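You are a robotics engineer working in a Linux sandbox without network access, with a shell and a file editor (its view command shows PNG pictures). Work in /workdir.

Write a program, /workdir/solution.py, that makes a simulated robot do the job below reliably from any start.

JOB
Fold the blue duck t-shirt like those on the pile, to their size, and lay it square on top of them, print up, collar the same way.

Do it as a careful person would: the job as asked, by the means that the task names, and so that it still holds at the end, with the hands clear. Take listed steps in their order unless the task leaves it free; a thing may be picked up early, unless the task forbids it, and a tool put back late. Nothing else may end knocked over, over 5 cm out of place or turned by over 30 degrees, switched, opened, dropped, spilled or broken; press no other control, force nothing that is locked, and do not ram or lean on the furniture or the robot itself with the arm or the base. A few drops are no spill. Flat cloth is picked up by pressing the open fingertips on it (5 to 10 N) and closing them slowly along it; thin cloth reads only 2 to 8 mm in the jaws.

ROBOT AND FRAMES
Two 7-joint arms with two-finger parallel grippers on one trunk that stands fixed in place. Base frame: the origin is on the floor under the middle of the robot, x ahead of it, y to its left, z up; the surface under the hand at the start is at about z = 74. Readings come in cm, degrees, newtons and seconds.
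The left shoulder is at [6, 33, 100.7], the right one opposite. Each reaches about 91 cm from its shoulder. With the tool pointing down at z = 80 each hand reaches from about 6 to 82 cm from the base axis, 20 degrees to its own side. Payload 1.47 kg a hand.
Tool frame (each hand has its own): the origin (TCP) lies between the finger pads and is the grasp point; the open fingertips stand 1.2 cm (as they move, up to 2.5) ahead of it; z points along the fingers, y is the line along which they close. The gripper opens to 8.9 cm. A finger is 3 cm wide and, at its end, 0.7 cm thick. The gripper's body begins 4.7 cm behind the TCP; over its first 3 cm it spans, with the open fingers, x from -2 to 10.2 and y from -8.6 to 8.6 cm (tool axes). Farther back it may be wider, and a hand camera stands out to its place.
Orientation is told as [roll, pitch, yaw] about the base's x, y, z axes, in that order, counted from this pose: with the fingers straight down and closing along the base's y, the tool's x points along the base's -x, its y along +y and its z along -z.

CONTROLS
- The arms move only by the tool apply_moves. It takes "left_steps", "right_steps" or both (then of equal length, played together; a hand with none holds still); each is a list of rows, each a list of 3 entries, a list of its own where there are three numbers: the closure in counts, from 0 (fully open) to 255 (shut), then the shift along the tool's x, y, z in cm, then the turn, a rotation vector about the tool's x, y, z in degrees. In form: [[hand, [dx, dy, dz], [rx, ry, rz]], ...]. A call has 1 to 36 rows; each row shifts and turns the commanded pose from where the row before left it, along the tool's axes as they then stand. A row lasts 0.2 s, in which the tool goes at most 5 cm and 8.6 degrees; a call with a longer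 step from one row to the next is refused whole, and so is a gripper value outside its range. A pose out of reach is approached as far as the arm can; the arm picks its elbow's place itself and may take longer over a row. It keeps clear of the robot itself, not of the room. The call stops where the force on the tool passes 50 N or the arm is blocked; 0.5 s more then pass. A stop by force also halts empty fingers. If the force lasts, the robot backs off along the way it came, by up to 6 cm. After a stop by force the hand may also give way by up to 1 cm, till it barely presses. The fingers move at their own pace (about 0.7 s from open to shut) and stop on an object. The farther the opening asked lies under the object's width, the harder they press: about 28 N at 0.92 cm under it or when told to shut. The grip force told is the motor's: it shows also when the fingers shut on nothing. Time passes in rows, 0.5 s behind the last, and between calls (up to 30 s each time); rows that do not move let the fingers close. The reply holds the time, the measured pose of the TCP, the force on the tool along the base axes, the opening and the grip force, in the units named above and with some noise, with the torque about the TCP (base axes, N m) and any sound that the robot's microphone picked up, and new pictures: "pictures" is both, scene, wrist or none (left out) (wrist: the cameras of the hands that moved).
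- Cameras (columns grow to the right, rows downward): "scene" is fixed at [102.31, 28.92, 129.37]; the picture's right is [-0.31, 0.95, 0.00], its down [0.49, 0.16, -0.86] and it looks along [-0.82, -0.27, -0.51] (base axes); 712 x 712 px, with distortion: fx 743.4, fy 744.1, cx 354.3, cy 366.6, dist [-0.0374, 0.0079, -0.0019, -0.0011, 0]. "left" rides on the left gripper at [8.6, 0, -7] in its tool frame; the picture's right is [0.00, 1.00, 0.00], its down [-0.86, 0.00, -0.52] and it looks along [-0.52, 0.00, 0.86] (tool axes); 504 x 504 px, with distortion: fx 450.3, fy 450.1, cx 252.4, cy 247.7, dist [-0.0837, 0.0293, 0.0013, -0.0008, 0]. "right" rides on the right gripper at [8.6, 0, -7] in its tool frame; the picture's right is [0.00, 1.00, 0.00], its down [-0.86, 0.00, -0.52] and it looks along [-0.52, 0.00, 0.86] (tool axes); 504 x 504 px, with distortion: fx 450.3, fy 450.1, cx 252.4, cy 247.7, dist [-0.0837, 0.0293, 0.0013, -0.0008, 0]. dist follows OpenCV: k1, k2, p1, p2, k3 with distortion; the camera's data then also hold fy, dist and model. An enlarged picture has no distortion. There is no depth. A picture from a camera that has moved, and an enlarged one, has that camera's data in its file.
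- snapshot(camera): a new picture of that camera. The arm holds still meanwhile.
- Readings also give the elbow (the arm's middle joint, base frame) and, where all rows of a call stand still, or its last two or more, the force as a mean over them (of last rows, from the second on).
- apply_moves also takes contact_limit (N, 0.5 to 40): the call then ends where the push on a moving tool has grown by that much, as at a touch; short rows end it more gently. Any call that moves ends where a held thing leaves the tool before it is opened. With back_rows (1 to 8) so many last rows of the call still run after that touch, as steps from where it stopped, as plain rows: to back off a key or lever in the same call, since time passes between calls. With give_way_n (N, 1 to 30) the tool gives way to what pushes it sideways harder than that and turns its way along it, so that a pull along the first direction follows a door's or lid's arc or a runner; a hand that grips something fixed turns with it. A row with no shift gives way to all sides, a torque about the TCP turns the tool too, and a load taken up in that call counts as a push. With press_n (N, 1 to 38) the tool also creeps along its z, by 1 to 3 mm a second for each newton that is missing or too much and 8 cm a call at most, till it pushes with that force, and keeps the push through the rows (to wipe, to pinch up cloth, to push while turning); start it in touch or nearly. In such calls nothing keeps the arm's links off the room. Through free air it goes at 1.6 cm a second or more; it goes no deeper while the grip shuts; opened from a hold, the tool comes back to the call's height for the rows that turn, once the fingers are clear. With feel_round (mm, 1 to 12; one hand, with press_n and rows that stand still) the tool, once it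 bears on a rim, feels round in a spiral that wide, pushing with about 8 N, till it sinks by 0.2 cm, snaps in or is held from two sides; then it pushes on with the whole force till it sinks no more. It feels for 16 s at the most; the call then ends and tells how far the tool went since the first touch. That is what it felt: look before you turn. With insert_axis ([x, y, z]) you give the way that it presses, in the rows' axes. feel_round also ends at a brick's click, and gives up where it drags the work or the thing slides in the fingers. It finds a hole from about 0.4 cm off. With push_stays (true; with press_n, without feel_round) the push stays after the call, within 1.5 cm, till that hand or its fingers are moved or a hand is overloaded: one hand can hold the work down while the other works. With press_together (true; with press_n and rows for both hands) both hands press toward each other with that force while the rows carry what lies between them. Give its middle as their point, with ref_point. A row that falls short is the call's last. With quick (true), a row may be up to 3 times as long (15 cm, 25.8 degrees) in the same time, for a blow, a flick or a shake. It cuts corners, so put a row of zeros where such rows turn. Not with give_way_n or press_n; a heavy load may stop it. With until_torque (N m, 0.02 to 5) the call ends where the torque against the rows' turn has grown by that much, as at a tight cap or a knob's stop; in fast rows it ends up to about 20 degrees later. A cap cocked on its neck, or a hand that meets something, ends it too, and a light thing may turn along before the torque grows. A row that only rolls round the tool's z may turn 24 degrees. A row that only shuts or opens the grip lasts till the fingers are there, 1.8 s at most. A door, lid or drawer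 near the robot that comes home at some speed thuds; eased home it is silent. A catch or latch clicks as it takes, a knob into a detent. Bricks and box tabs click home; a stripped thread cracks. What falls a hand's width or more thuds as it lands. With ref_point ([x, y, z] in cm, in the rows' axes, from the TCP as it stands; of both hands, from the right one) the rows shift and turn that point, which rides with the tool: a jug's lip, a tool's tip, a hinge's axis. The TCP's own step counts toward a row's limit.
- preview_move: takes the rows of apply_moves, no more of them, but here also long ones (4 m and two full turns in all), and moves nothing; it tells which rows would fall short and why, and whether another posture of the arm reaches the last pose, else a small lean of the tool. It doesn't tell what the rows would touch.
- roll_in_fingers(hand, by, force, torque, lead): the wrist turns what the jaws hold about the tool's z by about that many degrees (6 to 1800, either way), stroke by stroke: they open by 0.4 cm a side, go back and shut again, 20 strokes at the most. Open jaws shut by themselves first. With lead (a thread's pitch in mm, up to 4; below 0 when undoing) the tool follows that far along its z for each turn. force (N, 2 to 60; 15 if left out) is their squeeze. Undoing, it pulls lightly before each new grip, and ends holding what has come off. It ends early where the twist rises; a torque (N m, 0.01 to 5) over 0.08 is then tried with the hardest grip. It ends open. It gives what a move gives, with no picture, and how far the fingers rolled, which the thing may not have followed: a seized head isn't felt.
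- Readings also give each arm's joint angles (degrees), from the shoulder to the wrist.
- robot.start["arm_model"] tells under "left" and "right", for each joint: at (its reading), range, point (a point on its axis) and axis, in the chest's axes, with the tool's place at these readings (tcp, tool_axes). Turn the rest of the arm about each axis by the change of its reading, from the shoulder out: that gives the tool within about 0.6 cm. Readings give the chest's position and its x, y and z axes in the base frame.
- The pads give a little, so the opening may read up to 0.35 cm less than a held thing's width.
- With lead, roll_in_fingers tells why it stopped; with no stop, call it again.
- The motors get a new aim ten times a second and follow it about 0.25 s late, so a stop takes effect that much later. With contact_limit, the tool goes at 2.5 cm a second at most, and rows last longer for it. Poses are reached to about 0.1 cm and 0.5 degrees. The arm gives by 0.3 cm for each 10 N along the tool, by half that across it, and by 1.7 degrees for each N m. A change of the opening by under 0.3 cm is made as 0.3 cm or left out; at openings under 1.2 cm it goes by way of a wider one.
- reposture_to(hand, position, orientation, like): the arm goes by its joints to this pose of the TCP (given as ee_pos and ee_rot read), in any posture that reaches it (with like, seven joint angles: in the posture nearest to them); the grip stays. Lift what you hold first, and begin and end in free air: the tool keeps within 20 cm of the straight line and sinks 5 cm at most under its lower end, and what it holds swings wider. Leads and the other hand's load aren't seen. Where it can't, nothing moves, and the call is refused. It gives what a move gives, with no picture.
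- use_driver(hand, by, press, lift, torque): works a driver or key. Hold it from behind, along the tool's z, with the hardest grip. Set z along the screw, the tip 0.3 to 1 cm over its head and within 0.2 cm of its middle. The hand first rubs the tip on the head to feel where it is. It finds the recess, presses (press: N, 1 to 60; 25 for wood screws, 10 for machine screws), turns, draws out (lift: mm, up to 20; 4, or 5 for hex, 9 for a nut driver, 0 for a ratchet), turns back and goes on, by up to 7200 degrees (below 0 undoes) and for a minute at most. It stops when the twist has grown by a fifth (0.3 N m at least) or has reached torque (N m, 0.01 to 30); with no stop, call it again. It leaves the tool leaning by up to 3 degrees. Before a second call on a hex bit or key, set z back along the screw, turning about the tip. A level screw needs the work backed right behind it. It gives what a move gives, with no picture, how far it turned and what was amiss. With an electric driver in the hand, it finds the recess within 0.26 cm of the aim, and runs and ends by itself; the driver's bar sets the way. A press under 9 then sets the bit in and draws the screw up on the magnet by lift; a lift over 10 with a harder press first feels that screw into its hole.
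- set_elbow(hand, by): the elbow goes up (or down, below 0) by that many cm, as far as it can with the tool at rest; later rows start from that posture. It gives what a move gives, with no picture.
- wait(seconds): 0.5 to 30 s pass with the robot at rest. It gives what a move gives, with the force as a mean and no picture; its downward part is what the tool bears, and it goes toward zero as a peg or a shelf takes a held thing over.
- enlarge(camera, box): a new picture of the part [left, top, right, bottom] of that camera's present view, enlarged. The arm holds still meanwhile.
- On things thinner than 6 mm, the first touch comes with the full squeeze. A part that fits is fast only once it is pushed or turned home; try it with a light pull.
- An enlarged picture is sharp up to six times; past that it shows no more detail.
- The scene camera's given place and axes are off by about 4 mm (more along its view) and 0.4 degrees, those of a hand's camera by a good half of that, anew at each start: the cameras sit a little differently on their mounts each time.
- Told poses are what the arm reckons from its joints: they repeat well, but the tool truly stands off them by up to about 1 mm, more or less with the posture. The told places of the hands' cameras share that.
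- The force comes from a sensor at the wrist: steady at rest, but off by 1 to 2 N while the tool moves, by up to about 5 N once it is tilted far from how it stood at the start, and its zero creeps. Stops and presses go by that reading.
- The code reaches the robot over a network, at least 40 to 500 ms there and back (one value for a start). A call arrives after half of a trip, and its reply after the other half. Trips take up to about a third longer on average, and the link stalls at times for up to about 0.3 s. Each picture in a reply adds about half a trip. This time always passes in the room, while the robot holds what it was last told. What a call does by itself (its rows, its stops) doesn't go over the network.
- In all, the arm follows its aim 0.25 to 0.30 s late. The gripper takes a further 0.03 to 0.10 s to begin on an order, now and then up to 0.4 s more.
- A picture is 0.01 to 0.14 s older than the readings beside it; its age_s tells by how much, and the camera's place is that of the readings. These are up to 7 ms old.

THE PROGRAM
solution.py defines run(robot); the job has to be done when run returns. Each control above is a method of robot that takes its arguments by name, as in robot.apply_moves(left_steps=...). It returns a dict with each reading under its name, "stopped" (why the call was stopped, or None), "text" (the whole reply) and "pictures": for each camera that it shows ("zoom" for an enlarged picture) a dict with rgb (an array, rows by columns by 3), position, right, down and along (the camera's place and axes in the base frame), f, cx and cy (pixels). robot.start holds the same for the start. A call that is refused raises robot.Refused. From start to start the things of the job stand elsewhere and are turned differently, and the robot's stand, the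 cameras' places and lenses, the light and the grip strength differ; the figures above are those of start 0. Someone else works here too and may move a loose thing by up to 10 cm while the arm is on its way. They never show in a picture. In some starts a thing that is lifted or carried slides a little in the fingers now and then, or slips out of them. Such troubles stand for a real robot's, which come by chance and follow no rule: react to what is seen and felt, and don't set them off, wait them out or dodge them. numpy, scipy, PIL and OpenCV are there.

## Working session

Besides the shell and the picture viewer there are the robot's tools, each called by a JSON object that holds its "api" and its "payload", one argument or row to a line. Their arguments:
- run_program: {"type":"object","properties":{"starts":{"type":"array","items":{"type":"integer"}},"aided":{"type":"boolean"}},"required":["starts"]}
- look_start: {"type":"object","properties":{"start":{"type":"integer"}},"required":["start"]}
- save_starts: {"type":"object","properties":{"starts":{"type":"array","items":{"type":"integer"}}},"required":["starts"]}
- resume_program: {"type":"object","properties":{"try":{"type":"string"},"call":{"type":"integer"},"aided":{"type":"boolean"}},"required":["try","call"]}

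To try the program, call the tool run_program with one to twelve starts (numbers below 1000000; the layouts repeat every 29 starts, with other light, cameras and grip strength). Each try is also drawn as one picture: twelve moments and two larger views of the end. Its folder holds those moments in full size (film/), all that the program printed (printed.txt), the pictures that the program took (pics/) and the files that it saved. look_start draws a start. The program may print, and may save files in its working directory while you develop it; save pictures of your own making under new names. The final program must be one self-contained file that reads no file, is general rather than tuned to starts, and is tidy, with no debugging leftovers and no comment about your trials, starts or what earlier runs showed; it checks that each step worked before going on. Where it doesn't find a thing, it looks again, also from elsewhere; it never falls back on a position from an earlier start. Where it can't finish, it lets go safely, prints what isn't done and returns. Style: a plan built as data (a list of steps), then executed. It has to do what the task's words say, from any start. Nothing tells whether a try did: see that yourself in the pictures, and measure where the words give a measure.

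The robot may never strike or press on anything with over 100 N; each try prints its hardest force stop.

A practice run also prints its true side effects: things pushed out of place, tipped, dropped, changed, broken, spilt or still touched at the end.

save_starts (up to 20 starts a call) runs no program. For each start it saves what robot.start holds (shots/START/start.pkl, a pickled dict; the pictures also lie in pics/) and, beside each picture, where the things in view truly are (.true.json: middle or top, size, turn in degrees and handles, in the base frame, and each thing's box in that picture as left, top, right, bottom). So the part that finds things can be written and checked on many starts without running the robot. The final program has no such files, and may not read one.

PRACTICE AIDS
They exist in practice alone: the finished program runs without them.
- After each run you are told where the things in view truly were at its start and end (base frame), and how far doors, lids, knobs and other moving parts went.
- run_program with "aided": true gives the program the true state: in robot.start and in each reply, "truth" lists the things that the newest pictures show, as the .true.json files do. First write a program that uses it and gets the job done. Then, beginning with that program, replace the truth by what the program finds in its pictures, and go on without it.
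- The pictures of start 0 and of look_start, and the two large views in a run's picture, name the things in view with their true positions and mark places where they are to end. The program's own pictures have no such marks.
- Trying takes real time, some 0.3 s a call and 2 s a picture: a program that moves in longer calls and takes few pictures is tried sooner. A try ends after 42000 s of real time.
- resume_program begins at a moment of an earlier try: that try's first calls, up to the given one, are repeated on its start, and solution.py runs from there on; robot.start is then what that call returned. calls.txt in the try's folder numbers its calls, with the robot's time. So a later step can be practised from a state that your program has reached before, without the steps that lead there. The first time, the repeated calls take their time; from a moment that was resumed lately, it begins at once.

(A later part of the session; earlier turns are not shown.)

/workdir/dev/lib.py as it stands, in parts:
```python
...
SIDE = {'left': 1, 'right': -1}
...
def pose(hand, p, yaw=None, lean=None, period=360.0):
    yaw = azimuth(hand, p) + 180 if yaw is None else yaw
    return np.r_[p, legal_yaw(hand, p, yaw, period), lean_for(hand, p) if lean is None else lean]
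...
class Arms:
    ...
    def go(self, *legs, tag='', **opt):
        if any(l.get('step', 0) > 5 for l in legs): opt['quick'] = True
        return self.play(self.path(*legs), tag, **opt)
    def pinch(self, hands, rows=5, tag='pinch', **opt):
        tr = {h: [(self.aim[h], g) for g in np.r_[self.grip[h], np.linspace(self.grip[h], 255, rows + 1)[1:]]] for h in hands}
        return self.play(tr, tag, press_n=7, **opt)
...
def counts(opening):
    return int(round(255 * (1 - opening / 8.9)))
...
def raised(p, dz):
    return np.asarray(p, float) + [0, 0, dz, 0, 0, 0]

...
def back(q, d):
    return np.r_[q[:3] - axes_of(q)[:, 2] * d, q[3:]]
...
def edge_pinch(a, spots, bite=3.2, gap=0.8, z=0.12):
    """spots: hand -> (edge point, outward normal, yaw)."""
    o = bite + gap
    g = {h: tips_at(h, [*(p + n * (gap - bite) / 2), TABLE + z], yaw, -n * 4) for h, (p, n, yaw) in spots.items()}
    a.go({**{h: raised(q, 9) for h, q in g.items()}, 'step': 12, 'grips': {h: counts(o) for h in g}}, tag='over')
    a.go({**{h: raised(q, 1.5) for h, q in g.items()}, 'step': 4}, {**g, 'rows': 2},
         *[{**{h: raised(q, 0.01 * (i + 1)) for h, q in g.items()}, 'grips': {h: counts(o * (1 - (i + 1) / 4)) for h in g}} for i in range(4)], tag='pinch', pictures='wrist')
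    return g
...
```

```bash
cd /workdir && ls && ls dev tools runs && cat dev/lib.py
```

```text
dev
pics
runs
shots
solution.py
start0
tmp
tools
dev:
e2.py
e3.py
e4.py
lib.py

runs:
002_start1
004_start0
005_start1
005_start12
005_start16
005_start2
005_start20
005_start27
005_start3
005_start4
005_start5
005_start6
005_start7
005_start9
006_start0
007_start0
007_start1
007_start12
007_start16
007_start20
007_start24
007_start27
007_start3
007_start4
007_start5
007_start7
007_start9
008_start1

tools:
base.py
dry.py
mock.py
sheet.py
vis.py
import time, pickle
import numpy as np, cv2
from scipy import ndimage as ndi
from scipy.spatial.transform import Rotation as Rot
T0 = time.time()
def log(*a):
    with open('log.txt', 'a') as f: print(*a, file=f)
DOWN = np.diag([-1.0, 1.0, -1.0])
SHOULDER = {'left': np.array([6.0, 33.0, 100.7]), 'right': np.array([6.0, -33.0, 100.7])}
SIDE = {'left': 1, 'right': -1}
OTHER = {'left': 'right', 'right': 'left'}
TABLE = 74.0

def unit(v):
    v = np.asarray(v, float)
    return v / max(np.linalg.norm(v), 1e-9)
def heading(v):
    return float(np.degrees(np.arctan2(v[1], v[0])))
def towards(deg):
    return np.array([np.cos(np.radians(deg)), np.sin(np.radians(deg))])
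def wrap(a, period=360.0):
    return (a + period / 2) % period - period / 2
def axes_of(pose):
    lean = Rot.from_rotvec([pose[5], -pose[4], 0.0], degrees=True)
    return (lean * Rot.from_euler('z', pose[3], degrees=True)).as_matrix() @ DOWN
def azimuth(hand, p):
    return heading(np.asarray(p[:2]) - SHOULDER[hand][:2])
def legal_yaw(hand, p, yaw, period=360.0):
    mid = azimuth(hand, p) + 175 * SIDE[hand]
    return mid + wrap(yaw - mid, period)
def pose_from(hand, r, near=None):
    p = np.array(r[hand + '_ee_pos'], float)
    R = Rot.from_euler('xyz', r[hand + '_ee_rot'], degrees=True).as_matrix() @ DOWN
    z = R[:, 2]
    lean = unit(z[:2]) * np.degrees(np.arccos(np.clip(-z[2], -1, 1)))
    flat = Rot.from_rotvec([lean[1], -lean[0], 0.0], degrees=True).as_matrix().T @ R @ DOWN
    yaw = heading(flat[:, 0])
    if near is None:
        near = azimuth(hand, p) + SIDE[hand] * (r[hand + '_joint angles'][6] + 170)
    return np.r_[p, near + wrap(yaw - near), lean]
def lean_for(hand, p, least=0.0, span=61.5):
    d = np.asarray(p[:3], float) - SHOULDER[hand]
    r = np.hypot(d[0], d[1])
    t = np.arange(least, 110.0)
    a = np.radians(t + 17)
    need = np.hypot(r - 25.8 * np.sin(a), d[2] + 25.8 * np.cos(a))
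    ok = need <= span
    return unit(d[:2]) * t[np.argmax(ok) if ok.any() else np.argmin(need)]
def pose(hand, p, yaw=None, lean=None, period=360.0):
    yaw = azimuth(hand, p) + 180 if yaw is None else yaw
    return np.r_[p, legal_yaw(hand, p, yaw, period), lean_for(hand, p) if lean is None else lean]
def view_pose(hand, p, at):
    """Pose with the TCP at p and the camera above the fingers, looking at a point."""
    d = np.asarray(at, float) - p
    out = unit(np.asarray(p[:2]) - SHOULDER[hand][:2])
    best = pose(hand, p, lean=out * 31)
    for _ in range(6):
        R = axes_of(best)
        cam = best[:3] + R @ [8.6, 0, -7]
        err = unit(np.asarray(at) - cam) - R @ [-0.52, 0, 0.86]
        best[4:] += np.degrees(err[:2])
    return best

class Arms:
    def __init__(self, robot):
        self.robot, self.last = robot, robot.start
        self.aim = {h: pose_from(h, self.last) for h in SIDE}
        self.grip = {h: 0 if self.last[h + '_opening'] > 8.5 else 255 if self.last[h + '_grasp_force'] > 10 else counts(self.last[h + '_opening']) for h in SIDE}
        self.n = 0
    def play(self, tracks, tag='', **opt):
        """tracks: hand -> list of (pose, closure), one for each row."""
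        n = max(map(len, tracks.values()))
        for i in range(0, n, 36):
            steps = {}
            for h, tr in tracks.items():
                tr = list(tr) + [tr[-1]] * (n - len(tr))
                rows, a = [], self.aim[h]
                for b, g in tr[i:i + 36]:
                    Ra = axes_of(a)
                    rows.append([int(round(g)), (Ra.T @ (b[:3] - a[:3])).tolist(),
                                 Rot.from_matrix(Ra.T @ axes_of(b)).as_rotvec(degrees=True).tolist()])
                    a = b
                steps[h + '_steps'] = rows
                self.aim[h], self.grip[h] = np.array(a, float), g
            o = opt if i + 36 >= n else {k: v for k, v in opt.items() if k != 'pictures'}
            self.last = self.robot.apply_moves(**steps, **o)
            self.n += 1
            self.say(tag)
            if self.last['stopped'] or 'out of reach' in self.last['text'] or 'press_n' in opt:
                for h in tracks:
                    self.aim[h] = pose_from(h, self.last, self.aim[h][3])
            if self.last['stopped']:
                break
        return self.last
    def line(self, starts, goals, step=4.8, turn=8.0, least=1, grips=None):
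        n = least
        for h, b in goals.items():
            d = b - starts[h]
            n = max(n, np.linalg.norm(d[:3]) / step, np.linalg.norm(d[3:]) / turn * 1.05)
        n = int(np.ceil(n))
        return {h: [(starts[h] + (b - starts[h]) * (i + 1) / n, (grips or {}).get(h, self.grip[h])) for i in range(n)] for h, b in goals.items()}
    def path(self, *legs):
        """legs: dicts with hand -> pose, and optionally step, rows, grips."""
        at, grips = dict(self.aim), dict(self.grip)
        hands = [h for h in SIDE if any(h in l or h in l.get('grips', {}) for l in legs)]
        out = {h: [] for h in hands}
        for l in legs:
            grips.update(l.get('grips', {}))
            goals = {h: np.array(l.get(h, at[h]), float) for h in hands}
            for h, tr in self.line(at, goals, l.get('step', 4.8), 8.0 if l.get('step', 4.8) <= 5 else 20.0, least=l.get('rows', 1), grips=grips).items():
                out[h] += tr
            at.update(goals)
        return out
    def go(self, *legs, tag='', **opt):
        if any(l.get('step', 0) > 5 for l in legs): opt['quick'] = True
        return self.play(self.path(*legs), tag, **opt)
    def pinch(self, hands, rows=5, tag='pinch', **opt):
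        tr = {h: [(self.aim[h], g) for g in np.r_[self.grip[h], np.linspace(self.grip[h], 255, rows + 1)[1:]]] for h in hands}
        return self.play(tr, tag, press_n=7, **opt)
    def snap(self, cam):
        r = self.robot.snapshot(camera=cam)
        self.n += 1
        self.truth(r)
        return r['pictures'][cam]
    def truth(self, r):
        for t in r.get('truth') or []:
            if r.get('pictures'):
                if 'own_corners' in t:
                    self.shirt = t
                    log('     truth', t['own_corners'], t['neck'], t['lies_open'], t['top_z'])
                elif 'tray' in t['name']:
                    self.tray = t
                    log('     tray', t['centre'], t['yaw'], t['tilt'])
    def say(self, tag):
        r = self.last
        f = lambda v: '[' + ' '.join(f'{x:.1f}' for x in v) + ']'
        log(f"#{self.n} {tag} t={r['time']} real={time.time() - T0:.0f}", r['stopped'] or '', *[f"{h[0].upper()} {f(r[h + '_ee_pos'])} F{f(r[h + '_wrist_force'])} o={r[h + '_opening']}" for h in SIDE])
        for l in r['text'].split('\n'):
            if not l.startswith(('time', 'left_', 'right_', 'chest', 'left joints', 'right joints')): log('    ', l[:220])
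        self.truth(r)
def counts(opening):
    return int(round(255 * (1 - opening / 8.9)))
def tip_length(opening):
    return 2.5 - 5.5 + np.sqrt(5.5 ** 2 - (opening / 2 - 0.92) ** 2)
def raised(p, dz):
    return np.asarray(p, float) + [0, 0, dz, 0, 0, 0]

def project(c, P):
    d = np.asarray(P, float) - c['position']
    z = d @ c['along']; zz = np.maximum(z, 1e-3)
    x, y = d @ c['right'] / zz, d @ c['down'] / zz
    r2 = x * x + y * y
    if c.get('dist') is not None:
        k1, k2, p1, p2, k3 = c['dist']
        g = 1 + r2 * (k1 + r2 * (k2 + r2 * k3))
        x, y = x * g + 2 * p1 * x * y + p2 * (r2 + 2 * x * x), y * g + p1 * (r2 + 2 * y * y) + 2 * p2 * x * y
    uv = np.stack([c['f'] * x + c['cx'], c.get('fy', c['f']) * y + c['cy']], -1)
    uv[(z < 1) | (r2 > 1.2)] = -1e4
    return uv
def on_plane(c, uv, z):
    K = np.array([[c['f'], 0, c['cx']], [0, c.get('fy', c['f']), c['cy']], [0, 0, 1.0]])
    xy = cv2.undistortPoints(np.asarray(uv, float).reshape(-1, 1, 2), K, np.asarray(c.get('dist', np.zeros(5)), float)).reshape(-1, 2)
    d = xy[:, :1] * c['right'] + xy[:, 1:] * c['down'] + c['along']
    return c['position'] + d * ((z - c['position'][2]) / np.minimum(d[:, 2], -1e-3))[:, None]
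def blue(rgb):
    r, g, b = np.moveaxis(cv2.GaussianBlur(rgb, (0, 0), 0.7).astype(float), -1, 0)
    return (b - r > 0.22 * b + 4) & (b > 0.9 * g)
def biggest(m):
    lab, n = ndi.label(m)
    return lab == 1 + np.argmax(np.bincount(lab.ravel())[1:]) if n else m
def blue_points(c, z=TABLE + 0.5):
    m = biggest(ndi.binary_opening(blue(c['rgb'])))
    return on_plane(c, np.argwhere(m)[:, ::-1], z)[:, :2]

TIP = 2.45
def wrist_span(hand, q):
    z = axes_of(q)[:, 2]
    w = q[:3] - 24.7 * z - SHOULDER[hand]
    return np.hypot(w @ z, np.linalg.norm(w - z * (w @ z)) - 7.6)
def tips_at(hand, p, yaw, lean=(0, 0)):
    """Pose with the shut fingertips at p; leans further out where the reach asks for it."""
    out = unit(np.asarray(p[:2]) - SHOULDER[hand][:2])
    best = None
    for extra in range(0, 90, 2):
        q = np.r_[p, yaw, np.asarray(lean) + out * extra]
        q[:3] -= axes_of(q)[:, 2] * TIP
        s = wrist_span(hand, q)
        if s <= 62.0:
            return q
        if best is None or s < best[0]:
            best = s, q
    return best[1]
def back(q, d):
    return np.r_[q[:3] - axes_of(q)[:, 2] * d, q[3:]]
def look(a, c, half=14, tag='look', pre=()):
    x = min(c[0] - 8, 50)
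    return a.go(*pre, {'left': view_pose('left', np.array([x, c[1] + half + 2, 118]), [*c, 74]), 'right': view_pose('right', np.array([x, c[1] - half - 2, 118]), [*c, 74]), 'step': 12, 'grips': {'left': 0, 'right': 0}}, tag=tag, pictures='wrist')
def edge_pinch(a, spots, bite=3.2, gap=0.8, z=0.12):
    """spots: hand -> (edge point, outward normal, yaw)."""
    o = bite + gap
    g = {h: tips_at(h, [*(p + n * (gap - bite) / 2), TABLE + z], yaw, -n * 4) for h, (p, n, yaw) in spots.items()}
    a.go({**{h: raised(q, 9) for h, q in g.items()}, 'step': 12, 'grips': {h: counts(o) for h in g}}, tag='over')
    a.go({**{h: raised(q, 1.5) for h, q in g.items()}, 'step': 4}, {**g, 'rows': 2},
         *[{**{h: raised(q, 0.01 * (i + 1)) for h, q in g.items()}, 'grips': {h: counts(o * (1 - (i + 1) / 4)) for h in g}} for i in range(4)], tag='pinch', pictures='wrist')
    return g
def outline(pic, z=TABLE + 0.4):
    m = biggest(ndi.binary_opening(blue(pic['rgb']) | yellow(pic['rgb'])))
    cs = cv2.findContours(m.astype(np.uint8), cv2.RETR_EXTERNAL, cv2.CHAIN_APPROX_NONE)[0]
    return on_plane(pic, max(cs, key=len)[:, 0], z)[:, :2]
def yellow(rgb):
    return np.zeros(rgb.shape[:2], bool)
```

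```bash
cd /workdir && cat dev/e2.py && echo ------- && cat dev/e3.py && echo ------- && cat dev/e4.py
```

```text
def start_part(a):
    for t in a.robot.start['truth']:
        if 'tray' in t['name']: a.tray = t
    c = blue_points(a.robot.start['pictures']['scene'], 79).mean(0)
    a.go({'left': view_pose('left', np.array([c[0] - 5, c[1] + 16, 135]), [c[0], c[1] + 8, 74]), 'right': view_pose('right', np.array([c[0] - 8, c[1] - 35, 135]), [c[0], c[1] - 35, 74])}, tag='survey', pictures='wrist')
    p = np.array([c[0] - 8, c[1] - 68, 130])
    a.go({'right': view_pose('right', p, [c[0], c[1] - 80, 74])}, tag='pile', pictures='wrist')
    if not hasattr(a, 'tray'):
        a.tray = dict(centre=[c[0], c[1], 77], yaw=-109)
    tc, yaw = np.array(a.tray['centre'][:2]), a.tray['yaw']
    rim = tc + towards(yaw) * 12.3
    g = pose('right', [*rim, 79.3], yaw + 90, period=180)
    a.go({'right': raised(g, 10), 'grips': {'right': 100}}, tag='over rim', pictures='wrist')
    a.go({'right': g, 'step': 3}, {'grips': {'right': 255}}, tag='rim')
    g2 = g + [0, -48, 0.3, wrap(-90 - yaw), 0, 0]
    g2[0] = tc[0]
    a.go({'right': raised(g, 0.3)}, {'right': g2}, {'right': raised(g2, -0.3)}, {'grips': {'right': 100}}, {'right': raised(g2, 12)}, tag='slide')
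    tc = g2[:2] + [0, 12.3]
    r = a.go({'right': view_pose('right', np.array([tc[0] - 2, tc[1], 112]), [*tc, 76]), 'grips': {'right': 0}}, tag='look', pictures='wrist')
    s = blue_points(r['pictures']['right'], 80).mean(0)
    g = pose('right', [*s, 81.0], 180)
    a.go({'right': raised(g, 8), 'grips': {'right': 70}}, tag='above')
    cy = tc[1] + 52
    x = min(tc[0], 56)
    a.go({'right': g}, {'grips': {'right': 255}}, {'right': pose('right', [*s, 122], 180)},
         {'right': pose('right', [x, cy + 14, 122], 200), 'left': pose('left', [35, cy + 45, 125])},
         {'right': pose('right', [x, cy - 30, 86], 200), 'left': view_pose('left', np.array([x - 8, cy + 12, 120]), [x, cy - 5, 74])}, tag='rope', pictures='both')
    return x, cy
def run(robot):
    a = Arms(robot)
    start_part(a)
-------
def tip_of(pic, holder, along):
    P = blue_points(pic)
    d = (P - holder[:2]) @ along
    tip = P[d > d.max() - 0.4].mean(0)
    near = P[np.linalg.norm(P - tip, axis=1) < 5]
    inward = unit(near.mean(0) - tip)
    return tip, inward
def corner_pose(h, tip, inward, opening, depth=2.6):
    p = tip + inward * depth
    return pose(h, [*p, TABLE + tip_length(opening) + 0.5], heading(inward))
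def run(robot):
    a = Arms(robot); a.truth(robot.start)
    x, cy = 55, -3
    tip, inward = tip_of(robot.start['pictures']['left'], a.aim['right'], towards(90))
    g = corner_pose('left', tip, inward, 6)
    log('tip', tip, inward, g)
    a.go({'left': raised(g, 5), 'step': 12, 'grips': {'left': counts(6)}}, {'left': g, 'step': 3}, tag='down')
    a.pinch(['left'], pictures='wrist')
    yaw = a.aim['left'][3]
    a.go({'left': raised(a.aim['left'], 2), 'grips': {'right': 0}, 'rows': 2},
         {'left': pose('left', [x - 3, cy - 8, 110], yaw), 'right': pose('right', [x - 5, cy - 45, 105], 180), 'step': 9},
         {'left': pose('left', [x - 3, cy - 20, 132], yaw), 'right': pose('right', [x - 8, cy - 52, 115], 150), 'step': 9}, {'rows': 2}, tag='hang', pictures='both')
    a.go({'left': pose('left', [x, cy + 25, 92], yaw), 'right': view_pose('right', np.array([x - 8, cy - 25, 120]), [x, cy - 8, 74]), 'step': 8}, tag='rope2', pictures='both')
    tip, inward = tip_of(a.last['pictures']['right'], a.aim['left'], towards(-90))
    g = corner_pose('right', tip, inward, 6)
    span = np.linalg.norm(g[:3] - a.aim['left'][:3])
    log('tip', tip, inward, g, span)
    a.go({'right': raised(g, 5), 'step': 12, 'grips': {'right': counts(6)}}, {'right': g, 'step': 3}, tag='down')
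    a.pinch(['right'], pictures='wrist')
    def pair(x, z, s):
        return {'left': pose('left', [x, cy + s / 2, z], 270), 'right': pose('right', [x, cy - s / 2, z], 90)}
    a.go({**pair(x + 8, 110, span), 'step': 8}, {**pair(x + 15, 110, span + 1)}, {'rows': 2}, tag='diag', pictures='both')
    a.go({**pair(x - 15, 79, span), 'step': 6}, {'grips': {'left': 100, 'right': 100}, 'rows': 2, **pair(x - 15, 79.2, span + 1)},
         {**pair(x - 15, 90, span + 8), 'step': 8},
         {'left': view_pose('left', np.array([x - 8, cy + 16, 122]), [x, cy, 74]), 'right': view_pose('right', np.array([x - 8, cy - 16, 122]), [x, cy, 74]), 'step': 12, 'grips': {'left': 0, 'right': 0}}, tag='lay', pictures='wrist')
    pickle.dump(robot.enlarge(camera='left', box=[100, 80, 400, 380])['pictures'], open('zoom.pkl', 'wb'))
-------
def frame(a):
    K = np.array(a.shirt['own_corners'])[:, :2]
    hem, top = K[:2].mean(0), K[2:].mean(0)
    v = unit(top - hem)
    return hem, v, np.array([-v[1], v[0]]) * np.sign(v[0])
def side_edge(P, hem, v, u, along):
    s = np.abs((P - hem) @ v - along) < 0.6
    return ((P[s] - hem) @ u).max() if s.any() else 14.0
def side_fold(a, hem, v, u, P, jobs, tag):
    spots, plan = {}, {}
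    for h, (along, line, lean) in jobs.items():
        e = side_edge(P, hem, v, u, along)
        p = hem + v * along + u * e
        spots[h] = (p, u, legal_yaw(h, p, 180 if along < 10 or len(jobs) == 1 else 0))
        if len(jobs) == 2 and along > 10: spots[h] = (p, u, legal_yaw(h, p, 180))
        plan[h] = (along, e - 1.2, line - (e - 3.0 - line - 1.5), e - 3.0 - line, lean)
        log(tag, h, 'edge', e, plan[h])
    edge_pinch(a, spots)
    legs = []
    for t in np.linspace(0, 1, 9)[1:]:
        leg = {}
        for h, (along, u0, u1, r, lean) in plan.items():
            s = (1 - np.cos(np.pi * t)) / 2
            z = TABLE + 0.2 + 1.8 * t + (0.6 * r + 1) * np.sin(np.pi * t)
            leg[h] = tips_at(h, [*(hem + v * along + u * (u0 + (u1 - u0) * s)), z], spots[h][2], u * (-4 + lean * t))
        legs.append(leg)
    end = legs[-1]
    legs += [{**{h: raised(q, 0.05) for h, q in end.items()}, 'grips': {h: counts(2.5) for h in end}, 'rows': 2},
             {h: raised(back(q, 4), 3) for h, q in end.items()}, {h: raised(back(q, 4), 12) for h, q in end.items()}]
    a.go(*legs, tag=tag)
    look(a, hem + v * 18)
def run(robot):
    a = Arms(robot)
    spots = {}
    for h, p, n in (('left', [45.8, 15.0], [0.05, 1]), ('right', [62.9, -0.5], [0.95, 0.3])):
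        n = unit(n)
        spots[h] = (np.array(p), n, heading(n) - 90 + (180 if h == 'left' else 0))
    spots['left'] = (*spots['left'][:2], 177)
    spots['right'] = (*spots['right'][:2], -252.5)
    edge_pinch(a, spots)
    def pair(x, z, tilt, s=22.5):
        return {h: tips_at(h, [x, -3 + SIDE[h] * s / 2, z], 90 if h == 'left' else -270, [tilt, -SIDE[h] * 15]) for h in SIDE}
    a.go({**{h: raised(a.aim[h], 10) for h in SIDE}, 'step': 6}, {**pair(68, 114, 10), 'step': 7}, {**pair(80, 113, 20), 'rows': 4}, {'rows': 1}, tag='hang', pictures='both')
    end = pair(39, 75.5, 40)
    a.go({**pair(50, 83, 30), 'step': 5.5}, {**end, 'rows': 3}, {**{h: raised(q, 0.05) for h, q in end.items()}, 'grips': {h: counts(2.5) for h in SIDE}, 'rows': 2},
         {h: raised(back(q, 5), 1) for h, q in end.items()}, {h: raised(back(q, 5), 10) for h, q in end.items()}, tag='lay')
    r = look(a, [55, -3])
    for h in SIDE: robot.enlarge(camera=h, box=[50, 20, 450, 420])
    if a.shirt['lies_open'] < 0.8: return
    hem, v, u = frame(a)
    P = outline(r['pictures']['left'])
    side_fold(a, hem, v, u, P, {'left': (18.5, 9.0, 35)}, 'sleeveL')
    P2 = outline(a.last['pictures']['left'])
    side_fold(a, hem, v, u, P2, {'left': (2.2, 7.5, 35)}, 'hemL')
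    P3 = outline(a.last['pictures']['right'])
    side_fold(a, hem, v, -u, P3, {'right': (21, 9.0, 0), 'left': (2.2, 7.0, 20)}, 'bothR')
```

```bash
cd /workdir && cat tools/mock.py && cat tools/dry.py && cat tools/vis.py && ls runs/008_start1 runs/008_start1/pics && cat runs/008_start1/calls.txt | cut -c1-200 && cat runs/008_start1/log.txt | cut -c1-260
```

```text
"""Kinematic dry run: checks row limits and reach, renders a flat texture of the table."""
import sys, pickle, glob, json, numpy as np, cv2
sys.path.insert(0,'/workdir/tools')
import vis
from scipy.spatial.transform import Rotation as Rot
D=np.diag([-1.,1,-1]); SH={'left':np.array([6,33,100.7]),'right':np.array([6,-33,100.7])}
B=(0,120,-130,70); PPC=8
class Refused(Exception): pass
class Mock:
    Refused=Refused
    def __init__(s,start=0,tex=None,state=None,truth=None):
        s.start=pickle.load(open(f'/workdir/shots/{start}/start.pkl','rb'))
        s.truth=truth or json.load(open(f'/workdir/shots/{start}/pics/000_scene.true.json'))['things']
        s.start['truth']=s.truth
        if state: s.start.update(state)
        s.p={h:np.array(s.start[h+'_ee_pos'],float) for h in SH}
        s.R={h:Rot.from_euler('xyz',s.start[h+'_ee_rot'],degrees=True).as_matrix()@D for h in SH}
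        s.g={h:0 for h in SH}; s.t=0
        s.tex=tex if tex is not None else vis.mosaic([vis.load(p) for p in sorted(glob.glob('/workdir/runs/004_start0/pics/00[1-4]_[lr]*.png'))],*B,74,PPC)
    def pic(s,h,box=None):
        c=dict(s.start['pictures'][h])
        if h!='scene':
            R=s.R[h]; c.update(position=s.p[h]+R@[8.6,0,-7],right=R@[0,1,0],down=R@[-.8557,0,-.5175],along=R@[-.5175,0,.8557])
        n=c['rgb'].shape[0]
        if box is not None:
            k=n/(box[2]-box[0]); c.update(f=c['f']*k,cx=(c['cx']-box[0])*k,cy=(c['cy']-box[1])*k); c.pop('dist'); c.pop('fy')
        v,u=np.mgrid[:n,:n]
        K=np.array([[c['f'],0,c['cx']],[0,c.get('fy',c['f']),c['cy']],[0,0,1.]])
        xy=cv2.undistortPoints(np.stack([u,v],-1).reshape(-1,1,2).astype(float),K,np.asarray(c.get('dist',np.zeros(5)),float)).reshape(n,n,2)
        d=xy[...,:1]*c['right']+xy[...,1:]*c['down']+c['along']
        P=c['position']+d*((74.3-c['position'][2])/np.minimum(d[...,2:],-1e-3))
        c['rgb']=cv2.remap(s.tex,((B[3]-P[...,1])*PPC-.5).astype('f'),((B[1]-P[...,0])*PPC-.5).astype('f'),1)
        if (c['rgb'][...,2].astype(int)-c['rgb'][...,0]>40).sum()<500: cv2.ellipse(c['rgb'],(n//2,n//2),(90,50),0,0,360,(50,110,160),-1)
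        return c
    def reply(s,pics=(),text=''):
        r=dict(s.start); r.update(time=round(s.t,1),text=text,stopped=None,pictures={h:s.pic(h) for h in pics})
        for h in SH:
            r[h+'_ee_pos']=s.p[h].round(2).tolist(); r[h+'_ee_rot']=Rot.from_matrix(s.R[h]@D).as_euler('xyz',degrees=True).tolist()
            r[h+'_opening']=round(max(0.4,8.9*(1-s.g[h]/255)),2); r[h+'_grasp_force']=25. if s.g[h]>245 else 0.
        return r
    def apply_moves(s,left_steps=None,right_steps=None,pictures=None,quick=False,**k):
        st={h:v for h,v in (('left',left_steps),('right',right_steps)) if v}
        json.dumps([st,k]); assert len({len(v) for v in st.values()})==1
        warn=set()
        for i in range(len(next(iter(st.values())))):
            assert i<36
            for h,rows in st.items():
                g,d,r=rows[i]; m=3 if quick else 1
                assert 0<=g<=255 and np.linalg.norm(d)<=5*m and (np.linalg.norm(r)<=8.6*m or (abs(r[2])<=24 and np.hypot(r[0],r[1])<1e-6 and np.linalg.norm(d)<1e-6)),(h,i,rows[i])
                s.p[h]=s.p[h]+s.R[h]@d; s.R[h]=s.R[h]@Rot.from_rotvec(r,degrees=True).as_matrix(); s.g[h]=g
                z=s.R[h][:,2]; w=s.p[h]-24.7*z-SH[h]; need=np.hypot(w@z,abs(np.linalg.norm(w-z*(w@z))-7.6))
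                if need>63.5: warn.add(f'WARN {h} far row {i}: {need:.1f} at {s.p[h].round()}')
                if s.p[h][2]<74.5: warn.add(f'WARN {h} low')
                if (s.p[h]+s.R[h]@[9.5,0,-7])[2]<77: warn.add(f'WARN {h} camera low')
            a,b=[np.array([s.p[h]-s.R[h][:,2]*t for t in range(7,30,3)]) for h in SH]
            dd=np.linalg.norm(a[:,None]-b[None],axis=-1).min()
            if dd<15: warn.add(f'WARN hands close {dd:.0f}')
            s.t+=.2
        s.t+=.7
        return s.reply({'both':['scene',*st],'wrist':list(st),'scene':['scene']}.get(pictures,[]),'\n'.join(['time']+sorted(warn)[:4]))
    def wait(s,seconds): s.t+=seconds; return s.reply()
    def snapshot(s,camera): return dict(pictures={camera:s.pic(camera)},text='',stopped=None,truth=s.truth)
    def enlarge(s,camera,box): return dict(pictures={'zoom':s.pic(camera,box)},text='',stopped=None,truth=s.truth)
    def preview_move(s,**k): return dict(text='',stopped=None)
if __name__=='__main__':
    import runpy,os
    f=runpy.run_path('/workdir/solution.py')['run']; os.chdir('/workdir/tmp')
    f(Mock(int(sys.argv[1]) if len(sys.argv)>1 else 0))
import sys,os,runpy; sys.path.insert(0,'/workdir/tools')
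import mock, vis, glob, json, numpy as np
from scipy.spatial.transform import Rotation as Rot
def state_from(run):
    st={'pictures':{}}
    for h in ('left','right','scene'):
        c=vis.load(sorted(glob.glob(f'/workdir/{run}/pics/*_{h}.png'))[-1]); st['pictures'][h]=c
        if h!='scene':
            z=-.5175*c['down']+.8557*c['along']; x=-.8557*c['down']-.5175*c['along']; R=Rot.from_matrix(np.stack([x,c['right'],z],1)).as_matrix()
            st[h+'_ee_pos']=(c['position']-R@[8.6,0,-7]).tolist(); st[h+'_ee_rot']=Rot.from_matrix(R@mock.D).as_euler('xyz',degrees=True).tolist(); st[h+'_joint angles']=[0]*7
    return st
if __name__=='__main__':
    f=runpy.run_path('/workdir/solution.py')['run']; os.chdir('/workdir/tmp'); open('log.txt','w')
    f(mock.Mock(int(sys.argv[1]),state=state_from(sys.argv[2]) if len(sys.argv)>2 else None))
    print(''.join(l for l in open('log.txt') if not l.startswith(('     truth','     tray'))))
import numpy as np, cv2, json
def load(png):
    c=json.load(open(png[:-4]+'.json'))
    c={k:(np.array(v) if isinstance(v,list) else v) for k,v in c.items()}
    c['rgb']=cv2.imread(png)[:,:,::-1].copy()
    return c
def project(c,P):
    P=np.asarray(P,float)
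    d=P-c['position']
    z=d@c['along']; zz=np.maximum(z,1e-3)
    x=d@c['right']/zz; y=d@c['down']/zz
    r2=x*x+y*y
    k=c.get('dist')
    if k is not None:
        k1,k2,p1,p2,k3=k
        g=1+k1*r2+k2*r2*r2+k3*r2**3
        x,y=x*g+2*p1*x*y+p2*(r2+2*x*x), y*g+p1*(r2+2*y*y)+2*p2*x*y
    u=c['f']*x+c['cx']; v=c.get('fy',c['f'])*y+c['cy']
    bad=(z<1)|(r2>1.2)
    return np.stack([np.where(bad,-1e4,u),np.where(bad,-1e4,v)],-1)
def ortho(c,x0,x1,y0,y1,z=74,ppc=8):
    # picture as robot sees: up = +x, right = -y
    xs=x1-(np.arange(int((x1-x0)*ppc))+.5)/ppc; ys=y1-(np.arange(int((y1-y0)*ppc))+.5)/ppc
    X,Y=np.meshgrid(xs,ys,indexing='ij')
    uv=project(c,np.stack([X,Y,np.full_like(X,z)],-1)).astype(np.float32)
    im=cv2.remap(c['rgb'],uv[...,0],uv[...,1],cv2.INTER_LINEAR)
    h,w=c['rgb'].shape[:2]
    ok=(uv[...,0]>0)&(uv[...,0]<w-1)&(uv[...,1]>0)&(uv[...,1]<h-1)
    if w==504: ok&=~((uv[...,1]>310)&((uv[...,0]<100)|(uv[...,0]>400)))
    return im,ok,uv
def grid(im,x0,x1,y0,y1,ppc,step=10):
    im=im.copy()
    for x in range(int(np.ceil(x0/step))*step,int(x1)+1,step):
        r=int((x1-x)*ppc); cv2.line(im,(0,r),(im.shape[1],r),(255,255,255),1); cv2.putText(im,str(x),(2,r-2),0,.45,(255,0,255),1)
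    for y in range(int(np.ceil(y0/step))*step,int(y1)+1,step):
        r=int((y1-y)*ppc); cv2.line(im,(r,0),(r,im.shape[0]),(255,255,255),1); cv2.putText(im,str(y),(r+2,12),0,.45,(255,0,255),1)
    return im
def mosaic(cs,x0,x1,y0,y1,z=74,ppc=8):
    best=None
    for c in cs:
        im,ok,uv=ortho(c,x0,x1,y0,y1,z,ppc)
        s=np.where(ok,np.linalg.norm(uv-[c['cx'],c['cy']],axis=-1),1e9)
        if best is None: best=s; out=im*ok[...,None]
        else:
            m=s<best; out[m]=im[m]; best=np.minimum(best,s)
    return out.astype(np.uint8)
runs/008_start1:
calls.txt
film
film.png
log.txt
pics
printed.txt
solution.py
zoom.pkl

runs/008_start1/pics:
014_left.json
014_left.png
014_right.json
014_right.png
014_scene.json
014_scene.png
016_left.json
016_left.png
018_left.json
018_left.png
018_right.json
018_right.png
018_scene.json
018_scene.png
019_left.json
019_left.png
019_right.json
019_right.png
019_scene.json
019_scene.png
021_right.json
021_right.png
023_left.json
023_left.png
023_right.json
023_right.png
023_scene.json
023_scene.png
024_left.json
024_left.png
024_right.json
024_right.png
026_zoom.json
026_zoom.png
1 6.0 s apply_moves
2 8.5 s apply_moves
3 12.6 s apply_moves
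4 15.3 s apply_moves
5 20.1 s apply_moves
6 21.9 s apply_moves
7 23.9 s apply_moves
8 34.6 s apply_moves
9 36.1 s apply_moves
10 38.9 s apply_moves
11 42.6 s apply_moves
12 46.5 s apply_moves
13 49.4 s apply_moves
14 52.3 s apply_moves
15 56.4 s apply_moves
16 59.2 s apply_moves
17 64.4 s apply_moves
18 64.9 s enlarge
     truth [[57.6, -14.4, 74.2], [51.3, -18.3, 74.2], [53.9, -32.8, 74.1], [57.5, -9.1, 74.1]] [50.4, -29.4, 77.6] 0.23 87.4
     tray [56.2, -52.0, 77.2] -90.0 0
tip [57.7801235 -7.7017018] [-0.21580026 -0.97643753] [ 57.21904282 -10.24043937  76.59152237 257.53751896   0.
  -0.        ]
#1 down t=38.9 real=912  L [57.5 -10.5 76.9] F[-0.2 -0.3 0.1] o=6.0 R [56.0 -29.9 86.0] F[0.6 0.1 -0.1] o=0.64
#2 pinch t=42.6 real=1093  L [57.8 -10.6 77.0] F[1.7 -0.1 7.2] o=0.6 R [56.0 -29.9 86.0] F[0.8 0.2 -0.4] o=0.64
     truth [[56.6, -15.2, 74.7], [51.8, -18.0, 74.7], [53.8, -32.8, 74.1], [58.0, -9.2, 74.8]] [50.6, -28.9, 77.7] 0.2 87.4
     tray [56.2, -52.0, 77.2] -90.0 0
#3 hang t=46.5 real=1282  L [52.3 -23.3 131.3] F[-0.2 0.3 -0.8] o=0.52 R [47.1 -55.1 115.0] F[0.5 0.0 0.0] o=8.88
     truth [[50.6, -20.1, 105.7], [61.7, -36.5, 91.1], [48.7, -34.1, 92.2], [54.0, -23.6, 129.1]] [51.2, -26.3, 112.1] 0.15 132.2
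     tray [56.2, -52.0, 77.2] -90.0 0
#4 rope2 t=49.4 real=1426  L [54.8 22.1 91.6] F[-0.3 -0.4 -0.5] o=0.52 R [47.0 -28.1 120.0] F[0.5 -1.2 1.0] o=8.88
     truth [[51.5, 11.6, 74.1], [63.4, -9.6, 74.3], [46.9, -8.4, 74.6], [55.0, 23.5, 89.4]] [48.0, 12.2, 74.8] 0.35 91.7
tip [ 59.82034043 -11.46284138] [-0.16899148  0.98561751] [  59.38096258   -8.90023585   76.59152237 -260.27081318    0.
    0.        ] 34.80572641928706
#5 down t=52.3 real=1552  L [54.8 22.0 91.7] F[0.1 0.1 -0.3] o=0.52 R [59.2 -8.9 76.6] F[0.5 -0.1 1.7] o=6.0
#6 pinch t=56.4 real=1773  L [54.8 22.0 91.7] F[0.0 -0.1 0.0] o=0.52 R [59.5 -8.9 76.8] F[0.9 -0.4 6.9] o=0.48
     truth [[51.5, 11.6, 74.1], [60.6, -10.0, 74.1], [46.9, -8.4, 74.6], [55.1, 23.5, 89.5]] [48.0, 12.2, 74.8] 0.33 91.8
#7 diag t=59.2 real=1933  L [70.1 14.8 109.5] F[-0.1 -0.2 -0.5] o=0.52 R [70.2 -20.8 109.5] F[0.2 0.3 -0.2] o=0.48
     truth [[70.0, -5.2, 86.0], [71.7, -21.8, 105.9], [66.7, -15.2, 79.4], [70.5, 16.1, 107.2]] [69.1, 8.5, 88.7] 0.19 109.6
#8 lay t=64.4 real=2104  L [47.2 12.8 121.7] F[-0.2 0.1 -0.4] o=8.88 R [47.4 -18.9 121.7] F[0.7 -1.0 0.2] o=8.88
     truth [[59.5, -5.0, 76.0], [41.7, -22.3, 74.6], [66.3, -14.6, 74.7], [39.2, 16.4, 75.3]] [56.0, 9.4, 74.2] 0.51 79.0
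```

View /workdir/runs/008_start1/film.png

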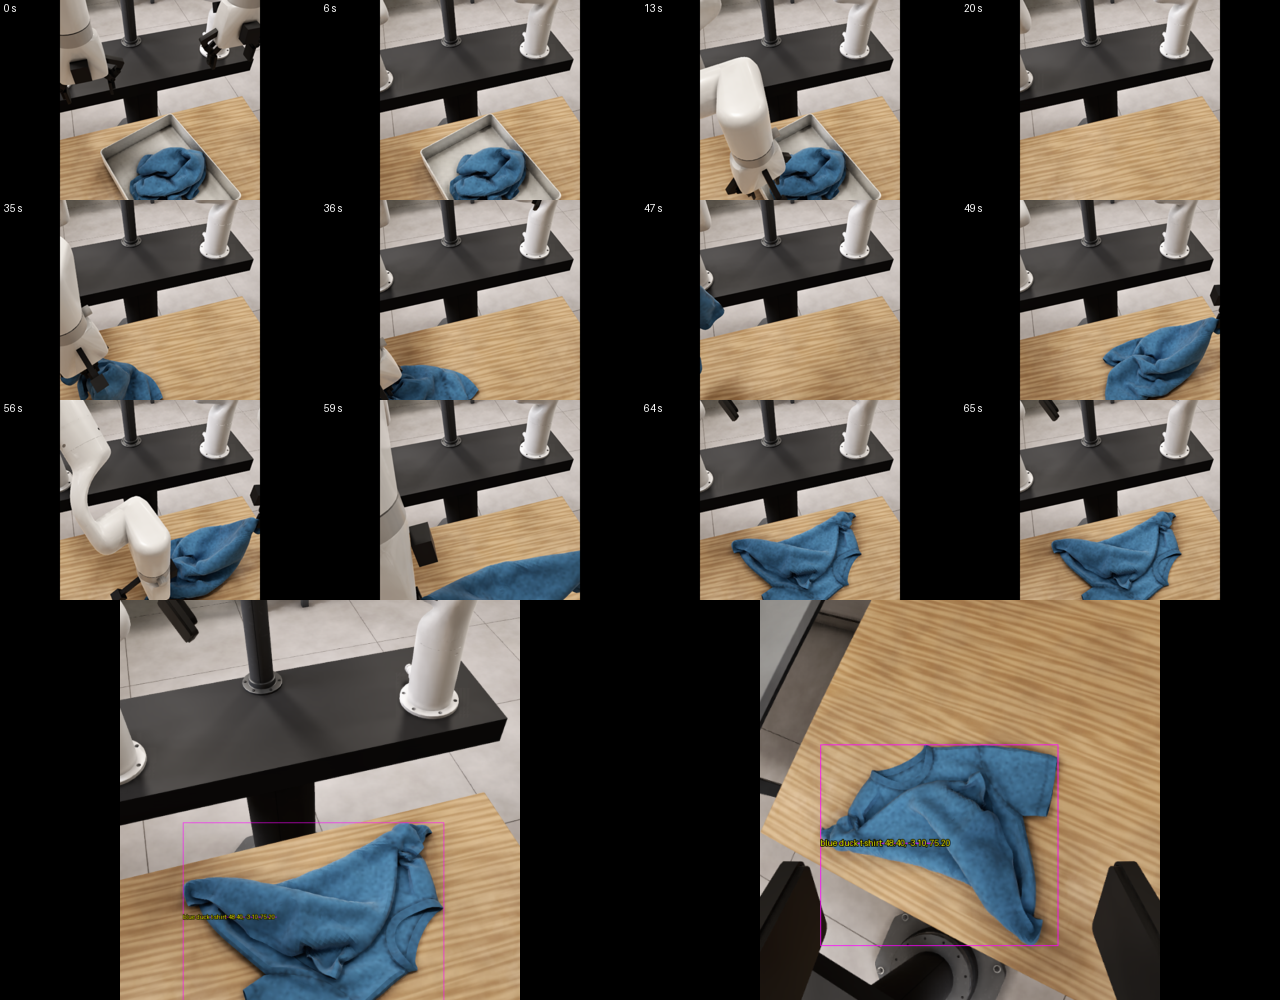

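View /workdir/runs/008_start1/pics/024_left.png

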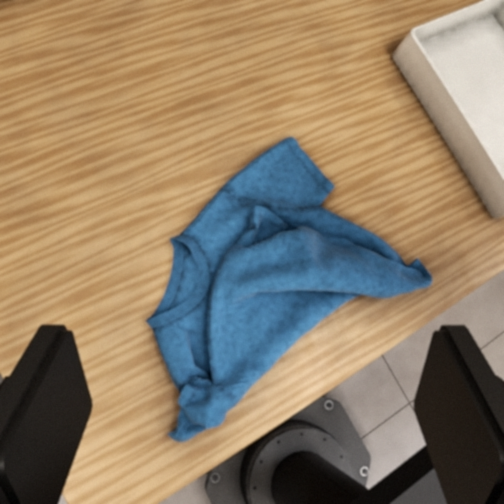

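```bash
cd /workdir && python3 - <<'EOF'
s=open('dev/e4.py').read()
s=s.replace("""    edge_pinch(a, spots)
    legs = []""","""    edge_pinch(a, spots, idle={h: pose(h, [35, SIDE[h] * 42, 115]) for h in SIDE if h not in spots})
    legs = []""")
s=s.replace("""{h: raised(back(q, 4), 3) for h, q in end.items()}, {h: raised(back(q, 4), 12) for h, q in end.items()}]""","""{h: raised(back(q, 4), 1.5) for h, q in end.items()}, {h: raised(back(q, 4), 7) for h, q in end.items()}]""")
open('dev/e4.py','w').write(s)
s=open('dev/lib.py').read()
s=s.replace("def edge_pinch(a, spots, bite=3.2, gap=0.8, z=0.12):","def edge_pinch(a, spots, bite=3.2, gap=0.8, z=0.12, idle={}):")
s=s.replace("a.go({**{h: raised(q, 9) for h, q in g.items()}, 'step': 12,","a.go({**idle, **{h: raised(q, 9) for h, q in g.items()}, 'step': 12,")
s=s.replace("""tag='pinch', pictures='wrist')
    return g
def outline""","""tag='pinch', pictures='wrist')
    miss = [h for h in g if a.last[h + '_opening'] < 0.2]
    if miss:
        a.go({**{h: raised(g[h], 2) for h in miss}, 'grips': {h: counts(o + 1) for h in miss}, 'rows': 2}, {h: raised(g[h], 0.2) for h in miss}, tag='again')
        a.pinch(miss, pictures='wrist')
    return g
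def outline""")
open('dev/lib.py','w').write(s)
EOF
cat dev/lib.py dev/e4.py > solution.py && python3 tools/dry.py 1 runs/008_start1 | cut -c1-200
```

```text
#1 over t=1.9 real=1  L [45.8 14.0 85.6] F[0.0 0.0 0.0] o=4.01 R [61.9 -0.8 85.6] F[0.0 0.0 0.0] o=4.01
#2 pinch t=4.2 real=1  L [45.8 14.0 76.6] F[0.0 0.0 0.0] o=0.4 R [61.9 -0.8 76.6] F[0.0 0.0 0.0] o=0.4
#3 hang t=7.5 real=1  L [78.6 9.0 114.9] F[0.0 0.0 0.0] o=0.4 R [78.7 -15.0 114.9] F[0.0 0.0 0.0] o=0.4
#4 lay t=11.6 real=1  L [34.3 10.0 91.0] F[0.0 0.0 0.0] o=2.51 R [34.3 -16.0 91.0] F[0.0 0.0 0.0] o=2.51
#5 look t=13.5 real=2  L [47.0 13.0 118.0] F[0.0 0.0 0.0] o=8.9 R [47.0 -19.0 118.0] F[0.0 0.0 0.0] o=8.9
```

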